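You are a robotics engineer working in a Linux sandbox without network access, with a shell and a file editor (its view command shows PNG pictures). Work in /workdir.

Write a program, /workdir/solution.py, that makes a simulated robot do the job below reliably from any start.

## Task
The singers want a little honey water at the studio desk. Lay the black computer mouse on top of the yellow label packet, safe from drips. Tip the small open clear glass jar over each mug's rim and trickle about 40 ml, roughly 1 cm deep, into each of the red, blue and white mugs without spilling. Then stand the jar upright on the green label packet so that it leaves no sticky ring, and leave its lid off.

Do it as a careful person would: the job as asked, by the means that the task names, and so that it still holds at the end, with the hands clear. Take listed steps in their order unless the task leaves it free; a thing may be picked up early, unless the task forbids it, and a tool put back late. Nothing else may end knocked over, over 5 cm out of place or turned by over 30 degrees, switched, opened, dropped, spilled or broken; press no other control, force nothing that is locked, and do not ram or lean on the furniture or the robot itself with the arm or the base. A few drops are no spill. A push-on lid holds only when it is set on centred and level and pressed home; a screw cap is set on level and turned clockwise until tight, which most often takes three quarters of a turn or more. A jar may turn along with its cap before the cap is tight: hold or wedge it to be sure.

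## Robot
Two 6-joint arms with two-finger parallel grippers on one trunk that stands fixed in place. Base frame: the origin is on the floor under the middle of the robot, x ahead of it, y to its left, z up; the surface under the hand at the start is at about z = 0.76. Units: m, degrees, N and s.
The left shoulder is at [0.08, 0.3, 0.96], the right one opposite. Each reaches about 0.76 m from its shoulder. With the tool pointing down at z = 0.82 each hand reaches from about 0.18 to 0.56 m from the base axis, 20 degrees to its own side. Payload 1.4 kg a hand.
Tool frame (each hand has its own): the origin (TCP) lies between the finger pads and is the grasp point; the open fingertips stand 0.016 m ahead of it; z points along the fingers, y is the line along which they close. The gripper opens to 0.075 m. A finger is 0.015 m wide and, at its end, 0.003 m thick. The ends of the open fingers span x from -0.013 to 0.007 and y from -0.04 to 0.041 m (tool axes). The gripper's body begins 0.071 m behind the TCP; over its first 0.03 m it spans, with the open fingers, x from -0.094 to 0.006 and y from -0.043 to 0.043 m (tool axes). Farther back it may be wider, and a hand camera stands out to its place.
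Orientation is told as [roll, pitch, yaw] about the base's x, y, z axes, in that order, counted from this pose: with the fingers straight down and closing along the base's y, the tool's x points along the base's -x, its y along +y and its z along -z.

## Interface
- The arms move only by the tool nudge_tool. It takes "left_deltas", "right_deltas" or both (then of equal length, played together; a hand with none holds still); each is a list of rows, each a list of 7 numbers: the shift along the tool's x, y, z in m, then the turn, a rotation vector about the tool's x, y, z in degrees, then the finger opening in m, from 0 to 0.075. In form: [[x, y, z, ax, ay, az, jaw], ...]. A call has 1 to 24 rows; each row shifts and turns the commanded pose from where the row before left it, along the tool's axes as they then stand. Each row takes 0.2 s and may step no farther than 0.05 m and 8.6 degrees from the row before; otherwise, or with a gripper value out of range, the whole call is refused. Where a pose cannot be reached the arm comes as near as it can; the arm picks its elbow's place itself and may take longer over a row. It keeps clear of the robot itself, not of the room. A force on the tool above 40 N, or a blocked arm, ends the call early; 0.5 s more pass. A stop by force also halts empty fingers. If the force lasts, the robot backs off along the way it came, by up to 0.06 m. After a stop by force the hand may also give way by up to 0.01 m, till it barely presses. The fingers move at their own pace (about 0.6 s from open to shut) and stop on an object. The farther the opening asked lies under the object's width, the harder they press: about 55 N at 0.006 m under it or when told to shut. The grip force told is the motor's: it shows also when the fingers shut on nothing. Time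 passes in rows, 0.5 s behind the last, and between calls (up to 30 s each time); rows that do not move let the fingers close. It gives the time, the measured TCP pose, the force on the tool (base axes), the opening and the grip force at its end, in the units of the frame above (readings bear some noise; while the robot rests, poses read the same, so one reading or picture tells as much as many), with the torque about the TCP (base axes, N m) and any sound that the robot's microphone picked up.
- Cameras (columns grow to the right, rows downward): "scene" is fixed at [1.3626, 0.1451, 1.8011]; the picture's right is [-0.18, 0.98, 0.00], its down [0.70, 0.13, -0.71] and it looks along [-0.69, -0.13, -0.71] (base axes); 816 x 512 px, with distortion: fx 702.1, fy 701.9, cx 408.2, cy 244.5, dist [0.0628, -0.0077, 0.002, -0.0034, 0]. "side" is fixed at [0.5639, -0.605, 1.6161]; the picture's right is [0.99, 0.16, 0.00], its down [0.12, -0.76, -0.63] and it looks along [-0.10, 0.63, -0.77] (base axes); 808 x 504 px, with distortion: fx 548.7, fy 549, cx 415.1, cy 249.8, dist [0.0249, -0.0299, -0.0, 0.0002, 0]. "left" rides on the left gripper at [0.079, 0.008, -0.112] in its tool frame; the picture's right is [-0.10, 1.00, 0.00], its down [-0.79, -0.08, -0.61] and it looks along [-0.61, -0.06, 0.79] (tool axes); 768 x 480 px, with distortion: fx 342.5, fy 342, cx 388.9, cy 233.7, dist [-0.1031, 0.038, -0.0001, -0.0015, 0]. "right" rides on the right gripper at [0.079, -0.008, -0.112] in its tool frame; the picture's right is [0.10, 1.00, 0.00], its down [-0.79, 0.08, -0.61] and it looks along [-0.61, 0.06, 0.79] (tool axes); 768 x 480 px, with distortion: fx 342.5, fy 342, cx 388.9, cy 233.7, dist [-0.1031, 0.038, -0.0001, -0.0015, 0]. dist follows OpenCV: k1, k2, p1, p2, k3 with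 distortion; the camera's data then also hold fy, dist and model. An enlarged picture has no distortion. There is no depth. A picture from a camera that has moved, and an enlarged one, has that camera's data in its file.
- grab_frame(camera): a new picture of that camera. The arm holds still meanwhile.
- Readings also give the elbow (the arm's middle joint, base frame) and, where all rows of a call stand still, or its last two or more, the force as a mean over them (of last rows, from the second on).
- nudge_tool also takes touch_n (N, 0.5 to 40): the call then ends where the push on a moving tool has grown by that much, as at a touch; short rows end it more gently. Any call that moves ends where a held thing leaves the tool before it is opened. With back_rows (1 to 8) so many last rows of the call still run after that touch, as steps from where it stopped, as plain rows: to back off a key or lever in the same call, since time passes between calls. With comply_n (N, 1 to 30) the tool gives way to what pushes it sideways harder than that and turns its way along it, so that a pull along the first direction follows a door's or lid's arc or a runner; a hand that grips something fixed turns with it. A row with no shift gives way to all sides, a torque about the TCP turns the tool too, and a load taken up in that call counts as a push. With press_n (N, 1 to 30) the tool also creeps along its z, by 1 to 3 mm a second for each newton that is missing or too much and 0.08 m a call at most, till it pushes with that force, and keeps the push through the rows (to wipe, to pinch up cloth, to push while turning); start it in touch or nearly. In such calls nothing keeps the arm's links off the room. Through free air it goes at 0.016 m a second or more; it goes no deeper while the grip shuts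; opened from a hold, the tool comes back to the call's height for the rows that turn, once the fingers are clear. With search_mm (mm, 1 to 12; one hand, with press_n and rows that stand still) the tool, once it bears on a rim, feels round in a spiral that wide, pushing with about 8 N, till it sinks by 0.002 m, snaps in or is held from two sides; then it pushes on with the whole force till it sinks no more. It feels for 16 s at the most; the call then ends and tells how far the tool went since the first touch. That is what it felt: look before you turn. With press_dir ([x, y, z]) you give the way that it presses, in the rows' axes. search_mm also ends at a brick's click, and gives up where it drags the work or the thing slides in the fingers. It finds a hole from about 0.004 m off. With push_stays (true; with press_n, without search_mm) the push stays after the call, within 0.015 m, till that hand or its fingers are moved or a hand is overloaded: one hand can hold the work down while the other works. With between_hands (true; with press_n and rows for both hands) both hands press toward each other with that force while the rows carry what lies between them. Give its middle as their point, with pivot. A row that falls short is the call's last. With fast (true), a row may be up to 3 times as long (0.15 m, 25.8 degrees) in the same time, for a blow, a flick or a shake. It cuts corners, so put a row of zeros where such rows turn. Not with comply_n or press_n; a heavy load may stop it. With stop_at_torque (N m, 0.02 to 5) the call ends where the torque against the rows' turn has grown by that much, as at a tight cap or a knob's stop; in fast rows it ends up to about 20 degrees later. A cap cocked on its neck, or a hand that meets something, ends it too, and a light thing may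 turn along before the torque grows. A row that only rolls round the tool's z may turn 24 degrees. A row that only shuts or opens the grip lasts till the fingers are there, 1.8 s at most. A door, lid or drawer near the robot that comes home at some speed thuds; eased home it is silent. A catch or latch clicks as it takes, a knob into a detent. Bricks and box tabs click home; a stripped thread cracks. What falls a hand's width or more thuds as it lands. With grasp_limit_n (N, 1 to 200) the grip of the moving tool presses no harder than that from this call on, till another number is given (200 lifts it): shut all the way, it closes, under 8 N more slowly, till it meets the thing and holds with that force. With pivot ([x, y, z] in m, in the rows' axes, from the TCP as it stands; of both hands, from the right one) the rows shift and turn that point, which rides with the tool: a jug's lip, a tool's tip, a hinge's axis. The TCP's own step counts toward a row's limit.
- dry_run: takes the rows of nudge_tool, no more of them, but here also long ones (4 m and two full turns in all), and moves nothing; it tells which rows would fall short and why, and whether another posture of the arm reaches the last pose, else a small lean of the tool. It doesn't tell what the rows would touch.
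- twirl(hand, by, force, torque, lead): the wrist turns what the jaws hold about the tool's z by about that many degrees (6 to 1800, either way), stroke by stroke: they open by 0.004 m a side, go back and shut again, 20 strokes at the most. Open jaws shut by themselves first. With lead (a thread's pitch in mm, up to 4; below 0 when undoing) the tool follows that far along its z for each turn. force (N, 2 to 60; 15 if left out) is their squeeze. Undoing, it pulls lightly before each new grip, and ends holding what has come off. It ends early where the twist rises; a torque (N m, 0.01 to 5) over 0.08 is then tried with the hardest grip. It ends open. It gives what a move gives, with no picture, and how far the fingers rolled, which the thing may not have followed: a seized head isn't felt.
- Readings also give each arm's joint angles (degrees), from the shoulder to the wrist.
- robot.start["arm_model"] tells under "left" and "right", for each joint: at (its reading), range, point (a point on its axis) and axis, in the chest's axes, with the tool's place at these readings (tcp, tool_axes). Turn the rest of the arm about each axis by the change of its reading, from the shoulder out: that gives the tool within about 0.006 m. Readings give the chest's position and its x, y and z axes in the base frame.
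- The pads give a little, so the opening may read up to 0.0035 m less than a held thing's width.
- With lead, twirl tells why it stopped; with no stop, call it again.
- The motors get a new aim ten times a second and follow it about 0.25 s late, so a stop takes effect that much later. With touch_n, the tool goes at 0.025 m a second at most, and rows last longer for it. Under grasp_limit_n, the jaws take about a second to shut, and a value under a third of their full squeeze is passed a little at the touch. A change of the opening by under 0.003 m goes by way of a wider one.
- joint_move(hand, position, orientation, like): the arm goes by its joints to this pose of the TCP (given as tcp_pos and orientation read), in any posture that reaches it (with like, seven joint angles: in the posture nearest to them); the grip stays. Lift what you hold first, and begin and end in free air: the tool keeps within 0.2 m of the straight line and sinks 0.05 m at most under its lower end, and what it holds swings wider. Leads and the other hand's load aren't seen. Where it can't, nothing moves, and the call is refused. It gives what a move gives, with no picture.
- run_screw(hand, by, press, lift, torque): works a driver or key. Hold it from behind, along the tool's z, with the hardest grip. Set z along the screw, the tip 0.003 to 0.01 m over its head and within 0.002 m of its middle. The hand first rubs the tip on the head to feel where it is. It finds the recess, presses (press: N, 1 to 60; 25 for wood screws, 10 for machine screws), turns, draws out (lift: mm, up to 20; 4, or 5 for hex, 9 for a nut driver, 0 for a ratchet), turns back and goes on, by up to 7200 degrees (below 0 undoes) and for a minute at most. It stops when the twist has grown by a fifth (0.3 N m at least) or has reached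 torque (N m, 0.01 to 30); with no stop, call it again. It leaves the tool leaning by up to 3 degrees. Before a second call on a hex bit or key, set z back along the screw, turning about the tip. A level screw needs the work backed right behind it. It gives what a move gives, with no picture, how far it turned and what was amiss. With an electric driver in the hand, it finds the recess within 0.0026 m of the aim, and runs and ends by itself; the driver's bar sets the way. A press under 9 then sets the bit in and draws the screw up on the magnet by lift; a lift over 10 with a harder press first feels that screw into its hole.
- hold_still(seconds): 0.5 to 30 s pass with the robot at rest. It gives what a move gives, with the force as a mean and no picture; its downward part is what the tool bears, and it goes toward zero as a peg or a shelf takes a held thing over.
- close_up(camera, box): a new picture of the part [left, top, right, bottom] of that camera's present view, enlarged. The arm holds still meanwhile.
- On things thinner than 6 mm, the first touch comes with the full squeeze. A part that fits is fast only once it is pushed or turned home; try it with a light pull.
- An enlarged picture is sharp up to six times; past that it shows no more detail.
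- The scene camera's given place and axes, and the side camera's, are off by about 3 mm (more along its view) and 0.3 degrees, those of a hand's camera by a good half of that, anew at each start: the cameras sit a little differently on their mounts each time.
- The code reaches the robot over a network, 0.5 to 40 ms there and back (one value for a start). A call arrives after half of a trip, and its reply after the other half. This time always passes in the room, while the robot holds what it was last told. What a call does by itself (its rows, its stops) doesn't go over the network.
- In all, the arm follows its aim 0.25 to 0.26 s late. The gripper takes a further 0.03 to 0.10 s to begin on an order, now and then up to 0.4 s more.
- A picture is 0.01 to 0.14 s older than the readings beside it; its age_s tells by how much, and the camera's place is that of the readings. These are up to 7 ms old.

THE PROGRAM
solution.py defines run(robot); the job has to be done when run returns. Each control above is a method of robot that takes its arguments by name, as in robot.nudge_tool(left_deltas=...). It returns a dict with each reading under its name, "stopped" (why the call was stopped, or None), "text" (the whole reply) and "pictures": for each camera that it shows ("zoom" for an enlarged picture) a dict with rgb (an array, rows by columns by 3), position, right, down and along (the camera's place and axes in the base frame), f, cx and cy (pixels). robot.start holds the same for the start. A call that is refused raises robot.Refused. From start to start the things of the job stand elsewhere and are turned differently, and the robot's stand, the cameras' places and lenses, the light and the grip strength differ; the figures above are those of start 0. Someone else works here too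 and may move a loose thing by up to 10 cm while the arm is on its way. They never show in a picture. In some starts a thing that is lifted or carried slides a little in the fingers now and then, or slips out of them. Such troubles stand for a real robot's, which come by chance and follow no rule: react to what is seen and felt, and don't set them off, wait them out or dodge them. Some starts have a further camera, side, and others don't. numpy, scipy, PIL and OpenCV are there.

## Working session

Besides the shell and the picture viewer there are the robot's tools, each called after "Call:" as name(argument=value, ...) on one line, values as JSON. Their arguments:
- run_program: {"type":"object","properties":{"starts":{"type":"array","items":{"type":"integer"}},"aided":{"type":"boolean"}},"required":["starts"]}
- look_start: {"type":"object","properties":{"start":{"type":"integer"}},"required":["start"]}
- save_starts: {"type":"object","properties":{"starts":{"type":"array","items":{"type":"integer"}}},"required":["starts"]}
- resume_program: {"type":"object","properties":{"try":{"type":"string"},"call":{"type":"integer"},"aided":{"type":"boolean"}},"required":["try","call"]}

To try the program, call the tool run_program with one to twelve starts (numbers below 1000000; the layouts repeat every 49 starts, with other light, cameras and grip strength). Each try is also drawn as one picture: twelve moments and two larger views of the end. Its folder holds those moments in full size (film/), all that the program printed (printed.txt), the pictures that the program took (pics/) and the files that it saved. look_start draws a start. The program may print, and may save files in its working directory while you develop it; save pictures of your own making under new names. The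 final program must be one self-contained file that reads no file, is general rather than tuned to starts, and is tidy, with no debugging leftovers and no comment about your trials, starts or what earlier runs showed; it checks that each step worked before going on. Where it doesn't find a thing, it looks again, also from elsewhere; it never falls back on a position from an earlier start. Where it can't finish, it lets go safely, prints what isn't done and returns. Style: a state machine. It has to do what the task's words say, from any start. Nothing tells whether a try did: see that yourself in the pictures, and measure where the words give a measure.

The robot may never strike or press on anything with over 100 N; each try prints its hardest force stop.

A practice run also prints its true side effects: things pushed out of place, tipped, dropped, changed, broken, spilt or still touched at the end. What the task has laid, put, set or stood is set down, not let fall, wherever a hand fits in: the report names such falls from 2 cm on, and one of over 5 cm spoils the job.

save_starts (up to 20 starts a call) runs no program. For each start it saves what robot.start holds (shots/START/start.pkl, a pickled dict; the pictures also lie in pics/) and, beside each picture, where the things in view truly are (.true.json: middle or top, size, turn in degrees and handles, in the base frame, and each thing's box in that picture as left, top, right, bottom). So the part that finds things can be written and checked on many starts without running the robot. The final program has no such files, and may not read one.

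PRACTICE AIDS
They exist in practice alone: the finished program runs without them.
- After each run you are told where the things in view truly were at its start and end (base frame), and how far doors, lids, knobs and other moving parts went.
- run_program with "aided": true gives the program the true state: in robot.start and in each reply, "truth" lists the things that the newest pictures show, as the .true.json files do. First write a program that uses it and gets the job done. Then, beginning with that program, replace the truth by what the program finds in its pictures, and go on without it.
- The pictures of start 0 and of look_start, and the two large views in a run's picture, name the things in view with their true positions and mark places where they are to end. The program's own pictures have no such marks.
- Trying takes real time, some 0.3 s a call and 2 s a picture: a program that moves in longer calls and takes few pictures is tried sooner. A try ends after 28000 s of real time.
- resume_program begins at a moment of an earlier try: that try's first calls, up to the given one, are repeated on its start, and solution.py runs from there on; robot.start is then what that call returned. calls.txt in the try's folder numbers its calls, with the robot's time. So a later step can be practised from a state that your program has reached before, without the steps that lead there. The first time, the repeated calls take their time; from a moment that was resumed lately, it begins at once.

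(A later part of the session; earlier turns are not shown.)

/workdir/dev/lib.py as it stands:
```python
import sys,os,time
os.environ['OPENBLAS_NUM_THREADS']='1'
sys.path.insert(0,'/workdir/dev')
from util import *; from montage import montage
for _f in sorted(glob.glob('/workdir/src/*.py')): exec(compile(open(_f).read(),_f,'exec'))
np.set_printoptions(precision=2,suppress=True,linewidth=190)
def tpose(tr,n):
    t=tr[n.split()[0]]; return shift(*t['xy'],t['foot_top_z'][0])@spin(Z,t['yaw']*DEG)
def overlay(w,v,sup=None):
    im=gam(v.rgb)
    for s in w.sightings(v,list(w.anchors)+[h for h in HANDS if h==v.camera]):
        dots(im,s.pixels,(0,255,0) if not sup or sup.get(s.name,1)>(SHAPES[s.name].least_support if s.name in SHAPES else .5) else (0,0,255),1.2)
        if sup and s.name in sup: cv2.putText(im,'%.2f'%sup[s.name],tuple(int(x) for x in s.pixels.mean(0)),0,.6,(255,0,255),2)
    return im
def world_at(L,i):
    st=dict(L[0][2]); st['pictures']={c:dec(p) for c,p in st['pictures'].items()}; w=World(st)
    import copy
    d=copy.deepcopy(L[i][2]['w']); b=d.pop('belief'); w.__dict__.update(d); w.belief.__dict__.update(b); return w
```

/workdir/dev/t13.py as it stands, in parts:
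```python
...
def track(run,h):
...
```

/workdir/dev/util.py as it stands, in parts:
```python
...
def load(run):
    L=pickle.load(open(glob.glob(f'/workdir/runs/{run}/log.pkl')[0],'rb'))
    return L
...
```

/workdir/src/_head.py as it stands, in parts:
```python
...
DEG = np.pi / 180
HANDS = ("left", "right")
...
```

```bash
cd /workdir; cat dev/t7.py dev/t22.py dev/t31.py dev/t30.py dev/final.sh dev/mk.sh dev/j1.py
```

```text
from lib import *
def true_world(s):
    st=pickle.load(open(f'shots/{s}/start.pkl','rb')); tr=truth(s); w=World(st)
    for n,k in zip(SHAPES,['red','blue','white','green','yellow','mouse','jar']):
        w.put(n,tpose(tr,k),.001); w.handles[n][0]=1; w.redness[n]=[{'red':1,'blue':-1}.get(k,0)]
    return w,st,tr
def piano(s):
    for f in glob.glob(f'shots/{s}/pics/*.true.json'):
        for t in json.load(open(f))['things']:
            if t['name']=='keyboard e five key':
                a=np.array(t['axis']); return shift(*t['centre'][:2],.76)@spin(Z,bearing(a)+np.pi/2)
if __name__=='__main__':
  for s in eval(sys.argv[1]):
    w,st,tr=true_world(s); P=Planner(w); t=time.time(); c,h,g=P.plan_mouse(w.clutter([w.lenses['scene']]))[:3]; o=f'{s} M {c:.1f}'
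    if h:
        c2,spot=P.setting(h,'mouse',g); T=w.pose('mouse')@g; K=piano(s); C,r=w.arm_balls(h,np.array([T,T@shift(z=-BACK)]),OPEN)
        gap=(box_distance(carry(inverse(K),C),(-.075,-.16,0),(.2,.8,.05))-r).min()*1000 if K is not None else np.nan
        o+=f' {h[0]} dip {np.arcsin(-g[2,2])/DEG:.0f} roll {np.arcsin(g[2,1])/DEG:.0f} skew {np.arcsin(g[1,1])/DEG:.0f} set {c2:.1f} @{bearing(spot[:3,0])/DEG:.0f} piano {gap:.0f}'
        w.put('mouse',w.goal('mouse')@spot,.001)
    c,h,g,n,tp=P.plan_jar(MUGS,160); c2,spot=P.setting(h,'jar',g)
    o+=f' | J {c:.1f} {h[0]} n{n}{"P" if tp else "O"} z{g[2,3]*1000-2:.0f} take {P.site_costs(h,"jar",w.pose("jar"),g[None])[0]:.1f} set {c2:.1f} '
    for k in range(n): c,p=P.pouring(h,MUGS[k],g,160-40*k); o+=f'({c:.1f} {p.side:+d} {p.forward/DEG:.0f} {p.heading/DEG:.0f} {P.pour_poses(h,MUGS[k],g,p,np.array([JAR.brim_tilt(160-40*k)]))[1][0]*1000:.0f})'
    print(o,'%.0fs'%(time.time()-t),flush=True)
from lib import *
from t7 import true_world
rng=np.random.default_rng(int(sys.argv[1])); n=0; bad=0; t0=time.time()
for s in eval(sys.argv[2]):
    w,st,tr=true_world(s)
    if 'lid' not in tr: continue
    lid=np.r_[tr['lid']['xy'],.76]; P=Planner(w); M0=w.pose('mouse')
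    CL=w.clutter([w.lenses[c] for c in (w.fixed if s%2 else ['scene'])])
    kb=lambda p:box_distance(p-lid,(-.181,.768,0),(-.049,1.092,.025)); pi=lambda p:box_distance(p-lid,(.035,.5,0),(.35,1.5,.06))
    for k in range(6):
        while 1:
            r=rng.uniform(.03,.1)*(k>=3); a=rng.uniform(0,7); M=shift(r*np.cos(a),r*np.sin(a))@M0@spin(Z,rng.uniform(0,7)*(k>0)); V=carry(M,MOUSE.vertices)
            if k==0 or min(kb(V).min(),pi(V).min(),*[w.distance(o,V).min() for o in w.standing() if o!='mouse'])>.015: break
        w.put('mouse',M,.001); p=P.plan_mouse(CL); n+=1
        if not p.hand: print(s,k,'NO PLAN',M[:2,3],bearing(M[:3,0])/DEG); continue
        T=M@p.grip; C,r=w.arm_balls(p.hand,np.array([T,T@shift(z=-BACK/2),T@shift(z=-BACK)]),OPEN); a,b=(kb(C)-r).min()*1e3,(pi(C)-r).min()*1e3
        if min(a,b)<12 or p.cost>15: bad+=min(a,b)<3; print(s,k,p.hand,'cost %.1f dip %.0f kb %.0f piano %.0f'%(p.cost,np.arcsin(-p.grip[2,2])/DEG,a,b),M[:2,3],round(bearing(M[:3,0])/DEG),flush=True)
print(n,bad,time.time()-t0)
from t13 import *
jar=lambda r:next((np.array(x['centre']) for x in r.get('truth') or [] if x['name']=='honey jar'),None)
A=[]
for run in sys.argv[1:]:
    L=load(run); tm={int(l.split()[0]):float(l.split()[1]) for l in open(f'/workdir/runs/{run}/calls.txt') if l[0].isdigit()}
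    for h in HANDS:
        for o in track(run,h):
            i=o['i']
            if abs(o['tq'][1])<.5 or L[i][2][h+'_opening']<.066: continue
            j=i
            while j+1<len(L) and L[j+1][0]!='nudge_tool': j+=1
            a,b=jar(L[i][2]),jar(L[j][2])
            if a is None or b is None or tm[j]-tm[i]<.3: continue
            A.append((np.linalg.norm(a-b),run,i,len(o['cs']),(a-b)*1000,o['q'][2]/DEG,o['dq']/DEG,tm[j]-tm[i]))
A.sort(key=lambda a:-a[0]); print(len(A),np.percentile([a[0]*1000 for a in A],[50,75,90,95]))
for a in A[:30]: print(a[1],a[2],a[3],a[4],'q2 %.0f'%a[5],a[6].round(),'%.1f'%a[7])
print('big elbow travel, small drift')
for a in sorted(A[30:],key=lambda a:-abs(a[6][2]))[:14]: print(a[1],a[2],a[3],a[4],'q2 %.0f'%a[5],a[6].round(),'%.1f'%a[7])
# when did things move (truth)
from lib import *
for run in sys.argv[1:]:
    L=load(run); K={}
    for i,(n,k,r) in enumerate(L):
        for x in r.get('truth') or []:
            if x['name'] in('mug','label packet','lid'):
                c=np.r_[x['centre'],x['yaw']]; ks=[q for q in K if q[0]==x['name'] and np.linalg.norm(K[q][:2]-c[:2])<.07]
                if not ks: K[x['name'],len(K)]=c; continue
                d=c-K[ks[0]]; d[3]=(d[3]+180)%360-180
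                if np.abs(d[:3]).max()>.0015 or abs(d[3])>(1.5 if 'label' in x['name'] else .5): print(run,i,n,x['name'],c,d*[1e3,1e3,1e3,1]); K[ks[0]]=c
#!/bin/bash
cd /workdir; python3 - <<'P'
import glob
open('solution.py','w').write('\n\n\n'.join(open(f).read().strip('\n') for f in sorted(glob.glob('src/*.py')))+'\n')
P
#!/bin/bash
cd /workdir; LC_ALL=C; cat src/*.py dev/rec.py "$@" > solution.py; python3 -c "import ast;ast.parse(open('solution.py').read())"
import copy
DROP=2
AB=dict(zip(SHAPES,'1 2 3 g y m j'.split()))
def main(robot):
    np.set_printoptions(precision=1,suppress=True,linewidth=190)
    if DROP and int(abs(robot.start['pictures']['scene']['position'][0])*1e4)%DROP==0:
        robot.start=dict(robot.start); robot.start['pictures']={c:p for c,p in robot.start['pictures'].items() if c!='side'}; robot.log[0][2]['pictures'].pop('side',0); print('NO SIDE')
    job=Job(robot); w=job.world; N=lambda:len(robot.log)-1
    def snap(): robot.log[-1][2].setdefault('w',copy.deepcopy({k:(v.__dict__ if k=='belief' else v) for k,v in w.__dict__.items() if k not in('lenses','chains') and not callable(v)}))
    def wrap_(o,n,after=None,before=None):
        f=getattr(o,n)
        def g(*a,**k):
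            if before: before(*a,**k)
            r=f(*a,**k)
            if after: after(r,*a,**k)
            return r
        setattr(o,n,g)
    def err():
        o=''
        for n,t in(('jar','honey jar'),('mouse','computer mouse')):
            if n in w.anchors and w.holders[n]:
                o+=' lean %.1f'%(lean_of(w.pose(n))/DEG)
                for x in robot.log[-1][2].get('truth') or []:
                    if x['name']==t: o+=f" true {x['tilt']} {(carry(w.pose(n),np.array([[0,0,SHAPES[n].height/2]]))[0]-x['centre'])*1000}"
        return o
    for s in 'rise survey decide take pour set_down recover give_up'.split():
        wrap_(job,s,before=lambda s=s:print('==',s,N(),job.hand,job.name,job.round))
    def obs(r,v,names):
        print(' ',N(),robot.log[-1][0][0],v.camera[:2],' '.join(f'{AB[k]}:{x*100:.0f}' for k,x in r.items()),err())
    wrap_(w,'observe',obs,lambda *a:snap())
    def g(n): G=w.grip(n); return f'{G[:3,3]*1000} dip {np.arcsin(-G[2,2])/DEG:.1f}'
    wrap_(w,'follow_slide',lambda r,v:print(' ',N(),'slide',v.camera,r,g('jar'),err()),lambda *a:snap())
    wrap_(w,'search',lambda r,v,n,c:print(' ',N(),'search',v.camera,AB[n],[(int(s*100),*[int(x*1000) for x in p[:3,3]]) for s,p in r]),lambda *a:snap())
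    for h,a in job.arms.items():
        def rep(_,poses,weight=None,h=h):
            r=robot.log[-1][2]; e=to_step(inverse(poses[-1])@w.tool(h))
            print(N(),h[0].upper(),r['time'],(poses[-1][:3,3]*1000).astype(int),'e',(w.tool(h)-poses[-1])[:3,3]*1000,'%.1f'%(np.linalg.norm(e[3:])/DEG),'o%.1f'%(r[h+'_opening']*1000),'F%.0f'%np.linalg.norm(r[h+'_ft_force']),r.get('sound') or '')
        wrap_(a,'follow',rep)
    wrap_(job.planner,'plan_mouse',lambda r,*a:print('plan mouse %.1f'%r[0],r[1],r[2] is not None and np.arcsin([-r[2][2,2],r[2][2,1],r[2][1,1]])/DEG))
    wrap_(job.planner,'plan_jar',lambda r,*a:print('plan jar %.1f'%r[0],r[1],round(r[2][2,3]*1000),r[3],r[4]))
    done=[]
    def mugs(tag):
        if tag in done: return
        done.append(tag)
        for c in w.fixed:
            for col in SERVING_ORDER:
                if len(w.anchors)==7 and job.eyes.zoom(c,w.mug(col)): snap(); robot.log[-1][2]['mug']=(tag,col)
    wrap_(job,'decide',before=lambda:mugs('before'))
    job.run(); print({k:round(float(v)) for k,v in job.served.items()}); mugs('after')
```

```bash
cd /workdir; ls shots | wc -l; (timeout 550 python3 dev/t7.py "range(0,18)" > out/t7_old_a.txt 2>&1 &  timeout 550 python3 dev/t7.py "range(18,36)" > out/t7_old_b.txt 2>&1; wait); cat out/t7_old_a.txt out/t7_old_b.txt | sed 's/ dip.*|/ |/'
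```

```text
40
0 M 2.5 l | J 1.8 r n3P z44 take 0.0 set 1.8 (0.0 +1 15 98 0)(0.0 +1 15 98 0)(0.0 +1 15 98 0) 4s
1 M 8.5 l | J 2.1 r n3P z44 take 0.0 set 0.0 (2.0 +1 9 86 6)(0.0 +1 15 98 0)(0.0 +1 15 98 0) 2s
2 M 2.5 l | J 5.8 r n3P z44 take 0.0 set 0.0 (5.8 -1 9 98 11)(0.0 +1 15 98 0)(0.0 +1 15 98 0) 5s
3 M 2.7 l | J 0.0 r n3P z44 take 0.0 set 0.0 (0.0 +1 15 98 0)(0.0 +1 15 98 0)(0.0 +1 15 98 0) 4s
4 M 2.5 l | J 1.3 r n3P z44 take 0.0 set 0.0 (1.3 +1 9 86 5)(0.0 +1 15 98 0)(0.0 +1 15 98 0) 4s
5 M 2.6 l | J 0.8 l n3P z44 take 0.0 set 0.0 (0.6 +1 12 86 3)(0.0 +1 15 86 0)(0.0 +1 15 98 0) 4s
6 M 2.5 l | J 0.7 l n3P z44 take 0.0 set 0.0 (0.7 -1 12 86 4)(0.0 +1 15 92 0)(0.0 +1 15 92 0) 4s
7 M 2.5 l | J 3.6 r n3P z50 take 0.1 set 0.0 (1.9 -1 9 86 6)(0.0 +1 15 98 0)(0.0 +1 15 98 0) 5s
8 M 5.4 l | J 0.4 r n3P z44 take 0.0 set 0.0 (0.4 -1 15 86 4)(0.0 +1 15 98 0)(0.0 +1 15 98 0) 3s
9 M 2.5 l | J 0.1 r n3P z44 take 0.0 set 0.0 (0.0 +1 15 98 0)(0.0 +1 15 98 0)(0.0 +1 15 92 0) 4s
10 M 2.5 l | J 5.7 r n3P z44 take 0.0 set 0.0 (5.7 +1 9 98 11)(0.0 +1 15 98 0)(0.0 +1 15 92 0) 4s
11 M 2.5 l | J 0.2 r n3P z44 take 0.0 set 0.0 (0.0 +1 15 98 0)(0.0 +1 15 98 0)(0.0 +1 15 98 0) 4s
12 M 2.5 l | J 0.1 l n3P z44 take 0.0 set 0.0 (0.0 +1 15 98 0)(0.0 +1 15 98 0)(0.0 +1 15 98 0) 4s
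13 M 2.5 l | J 0.3 l n3P z44 take 0.0 set 0.0 (0.0 +1 15 98 0)(0.0 +1 15 98 0)(0.0 +1 15 98 0) 4s
14 M 2.7 l | J 6.7 r n3P z50 take 0.1 set 0.0 (5.0 -1 9 92 10)(0.0 +1 15 98 0)(0.0 +1 15 98 0) 2s
15 M 10.7 l | J 19.2 r n3P z55 take 0.4 set 0.0 (12.8 +1 9 98 17)(0.0 +1 15 92 0)(0.0 +1 15 98 0) 2s
16 M 2.5 l | J 0.0 r n3P z44 take 0.0 set 0.0 (0.0 +1 15 86 0)(0.0 +1 15 98 0)(0.0 +1 15 98 0) 4s
17 M 2.5 l | J 24.5 l n1O z50 take 0.1 set 0.0 (8.8 -1 9 98 15) 3s
18 M 2.6 l | J 3.1 r n3P z50 take 0.1 set 0.0 (1.4 -1 12 86 7)(0.0 +1 15 98 0)(0.0 +1 15 98 0) 4s
19 M 7.0 l | J 13.0 r n3P z55 take 0.4 set 0.0 (6.5 +1 9 98 12)(0.0 +1 15 98 0)(0.0 +1 15 98 0) 2s
20 M 3.0 l | J 0.0 r n3P z44 take 0.0 set 0.0 (0.0 +1 15 92 0)(0.0 +1 15 92 0)(0.0 +1 15 98 0) 3s
21 M 3.5 l | J 3.7 r n3P z50 take 0.1 set 0.0 (0.8 +1 12 86 5)(1.2 +1 12 86 6)(0.0 +1 15 98 0) 2s
22 M 2.5 l | J 6.5 l n3P z50 take 0.1 set 0.0 (0.0 +1 15 98 0)(4.9 -1 12 98 10)(0.0 +1 15 86 0) 4s
23 M 2.5 l | J 0.2 r n3P z44 take 0.0 set 0.0 (0.2 +1 15 86 3)(0.0 +1 15 98 0)(0.0 +1 15 98 0) 4s
24 M 2.5 l | J 0.0 r n3P z44 take 0.0 set 0.0 (0.0 +1 15 98 0)(0.0 +1 15 98 0)(0.0 +1 15 98 0) 4s
25 M 2.5 l | J 0.0 r n3P z44 take 0.0 set 0.0 (0.0 +1 15 98 0)(0.0 +1 15 98 0)(0.0 +1 15 98 0) 4s
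26 M 2.5 l | J 1.6 l n3P z44 take 0.0 set 0.0 (0.0 +1 15 98 0)(1.6 +1 9 86 5)(0.0 +1 15 92 0) 4s
27 M 2.5 l | J 0.0 r n3P z44 take 0.0 set 0.0 (0.0 +1 15 98 0)(0.0 +1 15 98 0)(0.0 +1 15 98 0) 4s
28 M 3.7 l | J 6.4 r n3P z44 take 0.1 set 0.0 (6.0 -1 9 98 12)(0.2 -1 15 86 3)(0.0 +1 15 98 0) 4s
29 M 2.5 l | J 0.0 r n3P z44 take 0.0 set 0.0 (0.0 +1 15 92 0)(0.0 +1 15 98 0)(0.0 +1 15 98 0) 4s
30 M 5.8 l | J 0.0 r n3P z44 take 0.0 set 0.0 (0.0 +1 15 98 0)(0.0 +1 15 98 0)(0.0 +1 15 98 0) 4s
31 M 2.6 l | J 0.1 r n3P z44 take 0.0 set 0.0 (0.0 +1 15 98 0)(0.0 +1 15 92 0)(0.0 +1 15 98 0) 3s
32 M 2.5 l | J 0.0 r n3P z44 take 0.0 set 0.0 (0.0 +1 15 98 0)(0.0 +1 15 98 0)(0.0 +1 15 98 0) 4s
33 M 2.5 l | J 0.7 r n3P z44 take 0.0 set 0.7 (0.0 +1 15 98 0)(0.0 +1 15 92 0)(0.0 +1 15 98 0) 4s
34 M 3.4 l | J 1.1 r n3P z44 take 0.0 set 0.0 (1.1 -1 12 86 5)(0.0 +1 15 98 0)(0.0 +1 15 98 0) 2s
35 M 5.2 l | J 6.2 l n3P z50 take 0.1 set 0.3 (0.0 +1 15 98 0)(4.3 +1 12 92 9)(0.0 +1 15 98 0) 3s
```

```bash
cd /workdir; cat dev/t13.py; cat dev/e9.py; sed -n 1,130p src/b_shapes.py
```

```text
from lib import *
def track(run,h):
    L=load(run); st=L[0][2]; ch=Chain(st['arm_model'][h],np.array(st['chest position']))
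    C=read_pose(st,h); q0=c0=ch.solve(C)[0]; out=[]
    for i,(n,k,r) in enumerate(L[:260]):
        if h+'_deltas' not in k: continue
        cs=[]
        for row in k[h+'_deltas']: C=C@from_step(np.array(row[:6])*np.repeat([1,DEG],3)); cs.append(ch.solve(C)[0])
        q=ch.solve(read_pose(r,h))[0]; c=cs[-1]
        j=next((j for j in range(i,len(L)) if 'w' in L[j][2]),None)
        if j is None: break
        w=L[j][2]['w']; tq=w['weights'][h]*ch.levers(q,w['load_points'][h])
        out.append(dict(i=i,q=q,c=c,cs=np.array(cs),dq=q-q0,dc=c-c0,tq=tq,stop=r['stopped'],F=r[h+'_ft_force'],t=r['time'],raw=np.array(r[h+'_joint angles'])))
        if r['stopped']: C=read_pose(r,h); c=q
        q0,c0=q,c
    return out
if __name__=='__main__':
    a,b=map(int,sys.argv[3:5])
    for o in track(*sys.argv[1:3]):
        if a<=o['i']<=b: print(o['i'],len(o['cs']),'q',o['q'][1:3]/DEG,'dc',o['dc']/DEG,'dq',o['dq']/DEG,'lead',(o['c']+o['tq']/STIFFNESS-o['q'])/DEG)

C=np.array([[0.6202455167482293, -0.3529707925729997, 0.1968043503812849, 0.5234841619827657, -0.18797813836603275, 0.02124170048378384], [0.5965769001192125, -0.48379086156271245, 0.42798762289209186, 0.4120247948100153, -0.23078613091652148, 0.04647120467705313], [0.5728869997786076, -0.5640252496073569, 0.5747165038200907, 0.34509045324847776, -0.2735469043058731, 0.06659999011145885], [0.5518634108301769, -0.6248558905437007, 0.6916142712514463, 0.29463497378201975, -0.3162629355089967, 0.08639280304422581], [0.5326291540200045, -0.6777552836058476, 0.7918359876719735, 0.2539948630952149, -0.35891037216949956, 0.10659691975655741], [0.5133935343471026, -0.7254708075858791, 0.8809454895035806, 0.22039936908217417, -0.40145745961770724, 0.12732186434581338], [0.49415652653335534, -0.7694934183559299, 0.961941782852047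, 0.1923959239971631, -0.4438853340648969, 0.1486620885522433], [0.47491809456671846, -0.8107406326225731, 1.0366484968485752, 0.16914695706077199, -0.4861731483739537, 0.17072090007948956], [0.45567819345891836, -0.8498259763861735, 1.1062638634910709, 0.1501501200178419, -0.5282976340051784, 0.19361221100390855], [0.44941312294439717, -0.8627474689392227, 1.12899034879036, 0.14454654238650289, -0.5424330441767596, 0.20152644502728348], [0.4430002201665073, -0.8751930629879919, 1.1507588142888767, 0.1395419295660183, -0.5564123209954672, 0.2094764094942757], [0.4364367697070714, -0.8871844196395613, 1.1716166559860528, 0.13510925752093073, -0.5702325766149956, 0.21746255024935107]])
def jar(r): return np.array(next(x['centre'] for x in r['truth'] if x['name']=='honey jar'))
def main(robot):
    np.set_printoptions(precision=1,suppress=True,linewidth=190)
    ch=Chain({'at': [0.22, 26.87, 0.0, 93.38, 60.57, 90.39, -0.28], 'range': [[-148.0, 173.0], [-88.0, 118.0], [0.0, 0.0], [2.0, 175.0], [-88.0, 88.0], [2.0, 178.0], [-118.0, 118.0]], 'point': [[0.06, -0.3, -0.0409], [0.08, -0.2999, 0.0], [0.08, -0.2999, 0.0], [0.1993, -0.2995, 0.2355], [0.4412, -0.2985, 0.1639], [0.4796, -0.2984, 0.0893], [0.4396, -0.2988, 0.0546]], 'axis': [[0.0, 0.0, 1.0], [-0.0038, 1.0, 0.0], [0.0, 0.0, 0.0], [-0.0038, 1.0, 0.0], [-0.0038, 1.0, 0.0], [-0.9999, -0.0038, 0.0144], [-0.0144, -0.0069, -0.9999]], 'slides': [False, False, False, False, False, False, False], 'tcp': [0.3937, -0.3001, -0.0757], 'tool_axes': [[-0.9999, -0.0087, 0.0145], [-0.0088, 0.9999, -0.0068], [-0.0144, -0.0069, -0.9999]]},np.array([-0.0, -0.0001, 0.9601])); cur=[C[0]]
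    def play(Q,tag=None):
        P=[ch.tool(q) for q in [cur[0],*Q,Q[-1]]]; cur[0]=Q[-1]
        rows=[[*(to_step(inverse(a)@b)/np.repeat([1,DEG],3)).tolist(),0.0] for a,b in zip(P,P[1:])]
        for f in range(0,len(rows),24): r=robot.nudge_tool(right_deltas=rows[f:f+24])
        if tag:
            a=jar(r); h=robot.hold_still(seconds=1.5); b=jar(robot.grab_frame(camera='scene'))
            print(tag,len(rows),'true drift',(a-b)*1000,'read drift',(np.array(r['right_tcp_pos'])-h['right_tcp_pos'])*1000,r['right_joint angles'],r['right_ft_force'])
    def retime(Q,n,ease):
        s=np.r_[0,np.cumsum(np.abs(np.diff(Q,axis=0)).max(1))]; u=np.linspace(0,1,n+1)[1:]
        if ease: u=u*u*(3-2*u)
        return np.stack([np.interp(u*s[-1],s,q) for q in Q.T],1)
    H=C+[0,-4.5*DEG,0,4.5*DEG,0,0]
    play(np.linspace(C[0],H[0],6)[1:],'up')
    play(H[1:],'same'); play(H[::-1][1:],'back same')
    play(retime(H,12,0),'even12'); play(retime(H[::-1],12,0),'back even12')
    play(retime(H,12,1),'ease12'); play(retime(H[::-1],12,1),'back ease12')
    play(retime(H,22,1),'ease22'); play(retime(H[::-1],22,1),'back ease22')
    play(H[1:],'same'); play(H[::-1][1:-2],'back to 33'); play(H[3:],'from 33'); play(H[::-1][1:-1],'back to 24'); play(H[2:],'from 24')
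# ----------------------------------------------------------------------------------------------
# The things. Each has its origin in the middle of its underside. An outline is a pair of arrays:
# the points at which an eye sees edges, and the directions of those edges.
# ----------------------------------------------------------------------------------------------

def join(*outlines):
    return tuple(np.vstack(part) for part in zip(*outlines))


def line(start, end, spacing=0.004):
    start, end = np.array(start, float), np.array(end, float)
    count = max(1, round(np.linalg.norm(end - start) / spacing))
    share = (np.arange(count)[:, None] + 0.5) / count
    return start + (end - start) * share, np.tile(unit(end - start), (count, 1))


def arc(radius, height, middle=0.0, half_angle=np.pi, spacing=0.004):
    count = max(2, round(2 * half_angle * radius / spacing))
    angle = middle + half_angle * ((2 * np.arange(count) + 1) / count - 1)
    cos, sin, zero = np.cos(angle), np.sin(angle), np.zeros(count)
    return np.stack([radius * cos, radius * sin, zero + height], 1), np.stack([-sin, cos, zero], 1)


def bearing(vector):
    return np.arctan2(vector[..., 1], vector[..., 0])


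def flanks(eye, lower, upper):
    """Both side edges of a cone between two rings, each given as (radius, height)."""
    (r0, z0), (r1, z1) = lower, upper
    radius_at_eye = r0 + (r1 - r0) * (eye[2] - z0) / (z1 - z0)
    half_angle = np.arccos(np.clip(radius_at_eye / max(np.hypot(*eye[:2]), 1e-6), -1, 1))
    return join(*[line([r0 * np.cos(a), r0 * np.sin(a), z0], [r1 * np.cos(a), r1 * np.sin(a), z1])
                  for a in (bearing(eye) - half_angle, bearing(eye) + half_angle)])


def tube_edge(eye, outline, radius):
    """One edge of a round tube that runs along an outline; the radius's sign picks the side."""
    points, tangents = outline
    return points + radius * unit(np.cross(tangents, eye - points)), tangents


def prism_distance(aside, height, bottom, top):
    """Distance from an upright prism, given the distance from its ground plan."""
    above = np.maximum(height - top, bottom - height)
    return np.hypot(np.maximum(aside, 0), np.maximum(above, 0)) + np.minimum(np.maximum(aside, above), 0)


def box_distance(points, low, high):
    outside = np.maximum(points - np.asarray(high), np.asarray(low) - points)
    return np.linalg.norm(np.maximum(outside, 0), axis=-1) + np.minimum(outside.max(axis=-1), 0)


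class Mug:
    radius, height = 0.039, 0.095
    turns, least_tint, tint_weight, least_support = [0.0], 0.3, 0.3, 0.6
    handle_turns = spin(Z, np.arange(0, 360, 8) * DEG)
    handle = [(0.046, 0, 0.0785), (0.053, 0, 0.0805), (0.061, 0, 0.077), (0.068, 0, 0.068), (0.0715, 0, 0.057),
              (0.071, 0, 0.046), (0.066, 0, 0.035), (0.059, 0, 0.025), (0.05, 0, 0.019), (0.044, 0, 0.017)]

    def outline(self, eye):
        near = bearing(eye)
        return join(flanks(eye, (self.radius, 0.008), (self.radius, 0.088)),
                    arc(self.radius, 0.003, near, 1.3),
                    tube_edge(eye, arc(0.038, 0.0935, near + np.pi, 1.7), 0.0016),
                    tube_edge(eye, arc(0.038, 0.0935, near, 1.5), -0.0016))

    def handle_outline(self, eye):
        core = join(*[line(a, b) for a, b in zip(self.handle, self.handle[1:])])
        points, tangents = join(tube_edge(eye, core, 0.0055), tube_edge(eye, core, -0.0055))
        probes = points[:, None] + unit(eye - points)[:, None] * np.arange(0, 0.15, 0.005)[:, None]
        shown = ((np.hypot(probes[..., 0], probes[..., 1]) > self.radius) | (probes[..., 2] > self.height)).all(1)
        return points[shown], tangents[shown]

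    def skin(self, eye):
        """Points of the mouth, through which every mug shows its white inside."""
        return np.vstack([arc(radius, self.height, spacing=0.012)[0] for radius in (0.014, 0.03)])

    def glaze(self, eye):
        """Points of the outside: the rim's bead, and the wall."""
        wall = [arc(self.radius, z, bearing(eye), 1.1, 0.012)[0] for z in np.linspace(0.012, 0.088, 6)]
        return np.vstack([arc(0.0396, 0.0935, bearing(eye), 1.4, 0.003)[0], *wall])

    def far_wall(self, eye):
        """Rows of points, from the bottom up, on the part of the inside that a portion wets."""
        return np.array([arc(0.0358, z, bearing(-eye), 0.35, 0.0008)[0] for z in np.arange(0.006, 0.026, 0.0005)])

    def distance(self, points):
        body = prism_distance(np.hypot(points[..., 0], points[..., 1]) - 0.04, points[..., 2], 0, self.height)
        loop = np.hypot(points[..., 0] - 0.044, np.maximum(np.abs(points[..., 2] - 0.052) - 0.004, 0)) - 0.033
        return np.minimum(body, prism_distance(loop, points[..., 1], -0.007, 0.007))


class Packet:
    half, height = np.array([0.055, 0.035]), 0.02
    turns, least_tint, tint_weight, least_support = np.arange(0, 360, 6) * DEG, 0.15, 0.5, 0.76

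    def outline(self, eye):
        corners = self.half * [(1, 1), (-1, 1), (-1, -1), (1, -1)]
        facing = [eye[0] > self.half[0], eye[1] > self.half[1], -eye[0] > self.half[0], -eye[1] > self.half[1]]
        parts = [line([-0.052, y, self.height], [0.052, y, self.height]) for y in (-0.0203, 0.0067)]
        for k in range(4):
            spacing = 0.008 if facing[k] else 0.004
            parts.append(line([*corners[k - 1], self.height], [*corners[k], self.height], spacing))
            if facing[k]:
                parts.append(line([*corners[k - 1], 0], [*corners[k], 0], 0.008))
            if facing[k] != facing[k - 3]:
                parts.append(line([*corners[k], 0], [*corners[k], self.height]))
        return join(*parts)

    def skin(self, eye):
        return np.vstack([line([-0.053, y, self.height], [0.053, y, self.height], 0.009)[0]
                          for y in (-0.031, -0.025, 0.031)])

    def distance(self, points):
        return box_distance(points, [*-self.half, 0], [*self.half, self.height])


class Mouse:
    width, height = 0.065, 0.035
    weight, balance = 0.9, 0.014
    touch = 0.005  # it holds only at its very foot, so the fingertips aim this far under the desk's top
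    turns, least_tint, tint_weight, least_support = np.arange(0, 180, 12) * DEG, 0.6, 0.3, 0.7
    rings = [(0.0335, 0.0508, 0.001), (0.0322, 0.0509, 0.0165), (0.0269, 0.0412, 0.027), (0.013, 0.023, 0.0338)]

    def __init__(self):
        circle = arc(1.0, 0, spacing=0.13)[0][:, :2]
        plan = np.sign(circle) * np.abs(circle) ** 0.77
        self.vertices = np.vstack([np.c_[plan * (a, b), np.full(len(plan), z)] for a, b, z in self.rings])
        self.balls = np.c_[self.vertices[::3], np.zeros(len(self.vertices[::3]))]
```

```bash
cd /workdir; ls runs | tr '\n' ' '; cat runs/021*/printed.txt | head -60
```

```text
003_start5 004_start1 004_start14 004_start18 005_start20 005_start8 006_start0 007_start0 008_start0 008_start147 008_start196 008_start245 008_start49 008_start98 009_start0 009_start147 009_start196 009_start245 009_start49 009_start98 010_start0 010_start147 010_start196 010_start245 010_start49 010_start98 011_start0 011_start2 011_start3 011_start7 012_start1 012_start12 012_start13 012_start15 012_start17 012_start19 012_start22 012_start28 012_start35 012_start49 012_start5 012_start8 013_start22 014_start35 015_start35 016_start1 016_start10 016_start11 016_start15 016_start19 016_start21 016_start22 016_start30 016_start35 016_start4 016_start6 016_start9 017_start14 017_start16 017_start18 017_start20 017_start23 017_start24 017_start25 017_start26 017_start27 017_start29 018_start12 018_start15 018_start19 018_start30 018_start31 018_start32 018_start33 018_start34 018_start8 019_start10005 019_start1037 019_start11047 019_start15 019_start2012 019_start3040 019_start4023 019_start5005 019_start6040 019_start7024 019_start8015 019_start9018 020_start5005 021_start5005 up 6 true drift [0. 0. 0.] read drift [ 0.  -0.2 -0.4] [35.2, 67.4, 0.0, 27.0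, 23.4, 100.3, 1.5] [0.3, -0.4, -4.9]
same 12 true drift [-11.  -5. -23.] read drift [ -7.5  -3.1 -15. ] [25.4, 36.7, 0.0, 84.2, 2.0, 121.9, 12.3] [-6.2, -2.4, -7.5]
back same 12 true drift [ 6.  4. 26.] read drift [0.9 1.  5.7] [35.4, 64.4, 0.0, 30.9, 21.7, 100.9, 1.6] [9.5, 5.9, 0.2]
even12 13 true drift [0. 0. 0.] read drift [0.  0.1 0. ] [25.1, 37.0, 0.0, 81.3, 2.1, 121.7, 12.2] [7.1, 3.7, -2.8]
back even12 13 true drift [12.  8. 51.] read drift [-1.4 -0.8  1.1] [35.2, 69.6, 0.0, 21.3, 28.3, 100.9, 1.6] [3.5, 2.2, -2.2]
ease12 13 true drift [-22.  -8. -41.] read drift [-2.5  0.4 -6.2] [25.3, 36.4, 0.0, 83.9, 1.2, 120.7, 12.6] [-4.4, -1.3, -6.3]
back ease12 13 true drift [ 5.  3. 28.] read drift [-0.5 -1.   1.5] [35.2, 66.1, 0.0, 26.1, 24.7, 100.9, 1.3] [1.9, 0.9, -2.3]
ease22 23 true drift [0. 1. 0.] read drift [ 0.   0.1 -0.1] [25.2, 36.7, 0.0, 81.5, 2.2, 121.5, 12.3] [3.0, 2.1, -3.1]
back ease22 23 true drift [ 5.  3. 21.] read drift [1.2 0.5 8.4] [35.2, 67.7, 0.0, 23.3, 26.0, 101.1, 1.6] [7.6, 4.5, 0.3]
same 12 true drift [-10.  -4. -19.] read drift [-1.6 -0.9 -3.4] [25.3, 36.8, 0.0, 83.8, 1.4, 121.7, 12.3] [-8.7, -2.7, -6.8]
back to 33 10 true drift [0. 0. 0.] read drift [0.  0.  0.1] [32.7, 53.4, 0.0, 48.8, 13.7, 105.7, 4.4] [-3.5, -3.1, -4.1]
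from 33 10 true drift [0. 0. 0.] read drift [0.1 0.1 0.2] [25.1, 37.2, 0.0, 80.7, 2.6, 121.4, 12.2] [7.3, 3.4, -3.6]
back to 24 11 true drift [0. 0. 1.] read drift [0.1 0.  0.2] [34.1, 58.1, 0.0, 39.4, 17.5, 103.4, 3.2] [-1.6, -0.6, -2.4]
from 24 11 true drift [0. 0. 0.] read drift [0.  0.1 0. ] [25.1, 36.8, 0.0, 81.1, 2.3, 121.6, 12.3] [5.5, 3.2, -3.1]
                                                                                                                                                                                                                                                                                                                                                                                                                                                                                                                                                                                                                                                                                                                                                                                                                                                                                                                                                                                                                                                                                                                                                                                                                                                                                                                                                                                                                                                                                                                                                                                                                                                                                                                                                                                                                                                                                                                                                                                                                                                                                                                            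                                                                                                                                                                                                                                                                                                                                                                                                                                                                                                                                                                                                                                                                                                                                                                                                                                                                                                                                                                                            
```

```bash
cd /workdir/dev; cat > t32.py <<'E'
from t13 import *
jar=lambda r:next((np.array(x['centre']) for x in r.get('truth') or [] if x['name']=='honey jar'),None)
A=[]
for run in sys.argv[1:]:
    L=load(run); tm={int(l.split()[0]):float(l.split()[1]) for l in open(f'/workdir/runs/{run}/calls.txt') if l[0].isdigit()}
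    for h in HANDS:
        for o in track(run,h):
            i=o['i']
            if abs(o['tq'][1])<.5 or L[i][2][h+'_opening']<.066: continue
            j=i
            while j+1<len(L) and L[j+1][0]!='nudge_tool': j+=1
            a,b=jar(L[i][2]),jar(L[j][2])
            if a is None or b is None: continue
            A.append((o['cs'][:,2].min()/DEG,o['cs'][0,2]/DEG,o['cs'][-1,2]/DEG,run,i,len(o['cs']),(a-b)*1000,tm[j]-tm[i],tm[i]-tm[i-1]-.2*len(o['cs']),o['raw'][3]-o['q'][2]/DEG))
A.sort(key=lambda a:a[0])
for a in A:
    if a[0]<27: print('min %.0f first %.0f last %.0f'%a[:3],*a[3:7],'%.1f extra %.1f off %.1f'%a[7:])
E
python3 t32.py $(cd ../runs; ls -d 016* 017* 018* 019*) | awk '$(NF-4)>0.25' | head -120
```

```text
min 11 first 12 last 11 016_start22 98 4 [0. 0. 0.] 1.7 extra 1.5 off 13.9
min 11 first 11 last 14 016_start22 104 9 [0. 0. 1.] 1.4 extra 1.3 off 13.7
min 12 first 12 last 13 016_start10 79 9 [0. 0. 0.] 1.4 extra 1.1 off 14.0
min 12 first 55 last 12 016_start19 86 8 [0. 0. 1.] 1.4 extra 1.2 off 13.9
min 12 first 12 last 12 016_start19 92 9 [0. 0. 0.] 1.1 extra 0.9 off 13.8
min 12 first 24 last 12 016_start22 127 4 [-2.  2. -9.] 0.3 extra 1.4 off 13.7
min 12 first 116 last 12 016_start10 73 18 [0. 0. 0.] 1.6 extra 1.7 off 13.8
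min 12 first 117 last 12 019_start3040 84 18 [ 4.  2. 14.] 0.5 extra 2.1 off 14.6
min 12 first 12 last 14 019_start7024 99 9 [0. 0. 0.] 0.7 extra 1.2 off 13.6
min 12 first 14 last 14 016_start22 132 10 [0. 0. 0.] 1.2 extra 0.5 off 14.3
min 12 first 32 last 12 016_start22 94 14 [0. 0. 0.] 1.9 extra 1.6 off 13.7
min 13 first 105 last 13 019_start7024 93 16 [0. 0. 0.] 0.7 extra 2.2 off 13.8
min 13 first 13 last 17 019_start3040 90 9 [0. 0. 0.] 0.5 extra 1.0 off 13.5
min 13 first 13 last 13 016_start19 98 10 [0. 0. 0.] 1.1 extra 0.6 off 13.5
min 13 first 13 last 18 016_start35 81 9 [1. 0. 0.] 1.7 extra 1.0 off 13.5
min 13 first 114 last 13 019_start9018 81 17 [ 4.  2. 14.] 0.6 extra 2.2 off 13.4
min 13 first 13 last 13 016_start35 87 10 [-1.  0.  0.] 1.0 extra 0.5 off 13.3
min 13 first 72 last 13 016_start15 92 10 [0. 1. 0.] 1.4 extra 1.0 off 13.7
min 13 first 105 last 13 017_start14 113 15 [ -3.  -1. -14.] 1.5 extra 1.5 off 13.7
min 13 first 76 last 13 019_start15 84 11 [0. 0. 0.] 0.5 extra 2.2 off 13.4
min 13 first 15 last 13 016_start22 114 10 [0. 0. 0.] 0.9 extra 0.5 off 14.2
min 13 first 13 last 13 016_start10 85 10 [0. 0. 0.] 1.0 extra 0.5 off 13.8
min 13 first 13 last 13 016_start15 98 9 [0. 0. 0.] 1.3 extra 1.1 off 13.6
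min 13 first 13 last 13 018_start19 90 9 [0. 0. 0.] 0.5 extra 0.9 off 13.9
min 13 first 105 last 13 016_start35 75 15 [-1.  0.  0.] 1.5 extra 1.1 off 13.8
min 13 first 61 last 13 019_start8015 118 9 [ -4.  -2. -17.] 0.6 extra 2.3 off 13.8
min 14 first 15 last 15 016_start6 90 10 [0. 1. 0.] 0.8 extra 0.5 off 14.0
min 14 first 14 last 18 019_start11047 99 9 [0. 0. 0.] 0.5 extra 1.1 off 13.9
min 14 first 56 last 14 018_start19 84 8 [0. 0. 0.] 0.4 extra 1.6 off 13.7
min 14 first 15 last 14 017_start14 126 10 [0. 0. 0.] 0.8 extra 0.6 off 13.7
min 14 first 14 last 17 019_start5005 90 9 [0. 0. 0.] 0.6 extra 1.1 off 13.6
min 14 first 14 last 14 019_start15 90 9 [0. 0. 0.] 0.6 extra 1.0 off 13.9
min 14 first 14 last 14 018_start19 100 10 [0. 0. 0.] 1.6 extra 0.5 off 14.0
min 14 first 15 last 19 016_start15 119 10 [0. 1. 0.] 1.1 extra 0.5 off 13.9
min 14 first 14 last 20 016_start15 113 9 [ 0. -1.  0.] 1.6 extra 1.3 off 13.9
min 14 first 33 last 14 019_start11047 94 14 [0. 0. 0.] 0.7 extra 0.9 off 13.7
min 14 first 15 last 14 019_start8015 136 10 [ 0.  0. -2.] 1.7 extra 0.6 off 14.0
min 14 first 118 last 14 019_start9018 151 18 [ 4.  3. 13.] 0.6 extra 2.3 off 13.6
min 14 first 14 last 15 017_start14 120 9 [0. 0. 0.] 1.4 extra 0.9 off 13.3
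min 14 first 14 last 16 019_start9018 166 9 [0. 0. 0.] 0.6 extra 1.0 off 13.8
min 15 first 15 last 20 016_start6 80 9 [0. 0. 0.] 1.4 extra 1.2 off 13.6
min 15 first 16 last 15 019_start9018 87 10 [0. 0. 0.] 0.5 extra 1.0 off 13.7
min 15 first 15 last 15 019_start9018 160 4 [0. 0. 0.] 0.5 extra 1.9 off 13.4
min 15 first 15 last 15 016_start15 104 10 [0. 0. 0.] 1.1 extra 0.6 off 13.7
min 15 first 15 last 15 019_start9018 155 4 [0. 0. 0.] 0.7 extra 1.7 off 13.6
min 16 first 16 last 25 016_start22 117 15 [0. 0. 0.] 1.3 extra 1.4 off 13.7
min 16 first 17 last 19 019_start4023 93 10 [0. 0. 0.] 1.7 extra 0.5 off 13.5
min 16 first 16 last 19 016_start15 107 13 [-1.  0.  0.] 2.1 extra 1.5 off 13.9
min 16 first 16 last 29 019_start11047 107 13 [0. 0. 0.] 0.4 extra 1.1 off 13.8
min 16 first 16 last 17 019_start8015 124 9 [0. 0. 0.] 0.5 extra 1.0 off 13.9
min 17 first 17 last 22 019_start4023 87 9 [0. 0. 0.] 0.5 extra 1.0 off 13.8
min 17 first 122 last 17 019_start5005 83 19 [10.  7. 35.] 0.8 extra 2.3 off 14.3
min 17 first 18 last 17 019_start3040 96 10 [0. 0. 1.] 1.7 extra 0.5 off 13.8
min 17 first 80 last 17 016_start6 73 14 [10. -5. 32.] 1.7 extra 1.6 off 13.8
min 17 first 17 last 28 016_start6 93 12 [0. 0. 0.] 1.3 extra 1.1 off 13.7
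min 17 first 18 last 19 017_start18 97 10 [0. 0. 0.] 1.1 extra 0.9 off 14.0
min 17 first 17 last 42 016_start19 101 16 [0. 0. 0.] 1.8 extra 1.7 off 13.6
min 17 first 17 last 22 017_start18 91 9 [0. 0. 0.] 1.5 extra 1.1 off 14.1
min 18 first 18 last 20 016_start4 135 10 [ 0. -1. -1.] 1.0 extra 0.5 off 13.5
min 18 first 18 last 33 019_start15 105 13 [0. 0. 0.] 0.7 extra 2.4 off 13.9
min 18 first 18 last 23 016_start4 129 9 [0. 0. 0.] 1.6 extra 1.2 off 14.0
min 19 first 19 last 47 018_start19 104 16 [0. 0. 0.] 0.7 extra 0.9 off 13.7
min 19 first 122 last 19 017_start18 84 19 [0. 0. 1.] 1.6 extra 1.2 off 13.9
min 19 first 19 last 30 019_start8015 140 10 [0. 0. 0.] 0.7 extra 0.9 off 13.4
min 19 first 114 last 19 016_start4 123 17 [0. 0. 1.] 1.4 extra 1.4 off 13.5
min 20 first 20 last 22 019_start4023 98 12 [0. 0. 0.] 0.5 extra 1.1 off 13.7
min 20 first 22 last 24 019_start4023 110 10 [0. 0. 0.] 1.5 extra 0.6 off 14.1
min 20 first 22 last 23 016_start21 103 10 [ 0.  0. -1.] 1.2 extra 0.6 off 13.7
min 21 first 21 last 25 016_start21 97 9 [0. 0. 0.] 1.9 extra 1.0 off 13.7
min 21 first 83 last 21 019_start4023 81 11 [0. 0. 0.] 0.5 extra 2.2 off 14.1
min 21 first 21 last 61 016_start22 135 16 [0. 0. 0.] 2.3 extra 1.6 off 13.8
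min 22 first 22 last 22 018_start34 87 4 [0. 0. 0.] 0.6 extra 1.8 off 13.7
min 22 first 23 last 25 017_start26 111 10 [0. 0. 0.] 0.9 extra 0.6 off 13.9
min 22 first 22 last 27 019_start4023 104 9 [0. 0. 0.] 0.4 extra 0.9 off 13.8
min 22 first 81 last 22 018_start34 83 10 [0. 0. 0.] 0.6 extra 2.0 off 13.9
min 23 first 25 last 23 016_start21 90 15 [0. 0. 0.] 1.9 extra 1.1 off 13.5
min 23 first 24 last 26 016_start21 87 10 [0. 0. 0.] 1.0 extra 0.6 off 13.6
min 23 first 33 last 23 017_start26 99 14 [0. 0. 0.] 1.2 extra 1.3 off 13.9
min 23 first 23 last 27 017_start26 105 9 [0. 0. 0.] 1.4 extra 1.0 off 13.8
min 24 first 24 last 26 016_start1 90 10 [0. 0. 0.] 1.1 extra 0.6 off 13.6
min 24 first 24 last 26 016_start21 82 9 [0. 1. 0.] 0.6 extra 1.0 off 13.6
min 24 first 24 last 28 018_start34 93 9 [0. 0. 0.] 0.4 extra 1.0 off 13.9
min 24 first 24 last 28 016_start1 84 9 [0. 0. 0.] 1.6 extra 1.1 off 13.7
min 24 first 24 last 29 016_start22 123 9 [0. 0. 0.] 1.2 extra 1.0 off 13.8
min 25 first 25 last 67 019_start5005 105 12 [-21.  -8. -34.] 0.7 extra 2.0 off 13.6
min 25 first 80 last 25 016_start21 75 10 [0. 0. 0.] 1.5 extra 1.3 off 13.5
min 25 first 123 last 25 016_start1 78 19 [0. 0. 0.] 1.4 extra 1.5 off 13.8
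min 25 first 25 last 70 019_start9018 181 16 [0. 0. 0.] 0.7 extra 2.0 off 13.8
min 25 first 26 last 28 016_start6 105 10 [0. 0. 0.] 0.8 extra 0.6 off 13.8
min 25 first 25 last 31 018_start34 102 16 [0. 0. 0.] 0.8 extra 1.9 off 13.8
min 25 first 27 last 28 017_start16 89 10 [0. 0. 0.] 1.0 extra 0.6 off 13.9
min 25 first 25 last 29 016_start6 99 9 [0. 0. 1.] 1.7 extra 0.8 off 13.7
min 26 first 28 last 30 017_start26 131 10 [0. 0. 0.] 0.7 extra 0.5 off 14.0
min 26 first 26 last 30 017_start26 114 11 [0. 0. 0.] 1.5 extra 1.2 off 13.9
min 26 first 26 last 73 017_start14 129 15 [1. 0. 0.] 1.3 extra 1.3 off 13.7
min 26 first 26 last 29 017_start16 83 9 [0. 0. 0.] 1.2 extra 1.1 off 13.8
min 26 first 26 last 31 017_start26 125 9 [0. 0. 0.] 1.2 extra 0.9 off 13.8
min 27 first 27 last 64 017_start18 100 15 [0. 0. 0.] 1.5 extra 1.1 off 13.8
min 27 first 120 last 27 018_start33 130 18 [0. 0. 0.] 0.4 extra 1.9 off 13.8
min 27 first 27 last 73 019_start3040 100 14 [0. 0. 0.] 0.7 extra 0.9 off 13.9
min 27 first 27 last 27 019_start5005 125 1 [-1.  0.  0.] 0.8 extra 0.5 off 13.9
min 27 first 126 last 27 019_start1037 84 19 [0. 0. 0.] 0.6 extra 2.1 off 13.7
min 27 first 28 last 29 017_start23 99 10 [0. 0. 0.] 0.9 extra 0.5 off 13.8
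```

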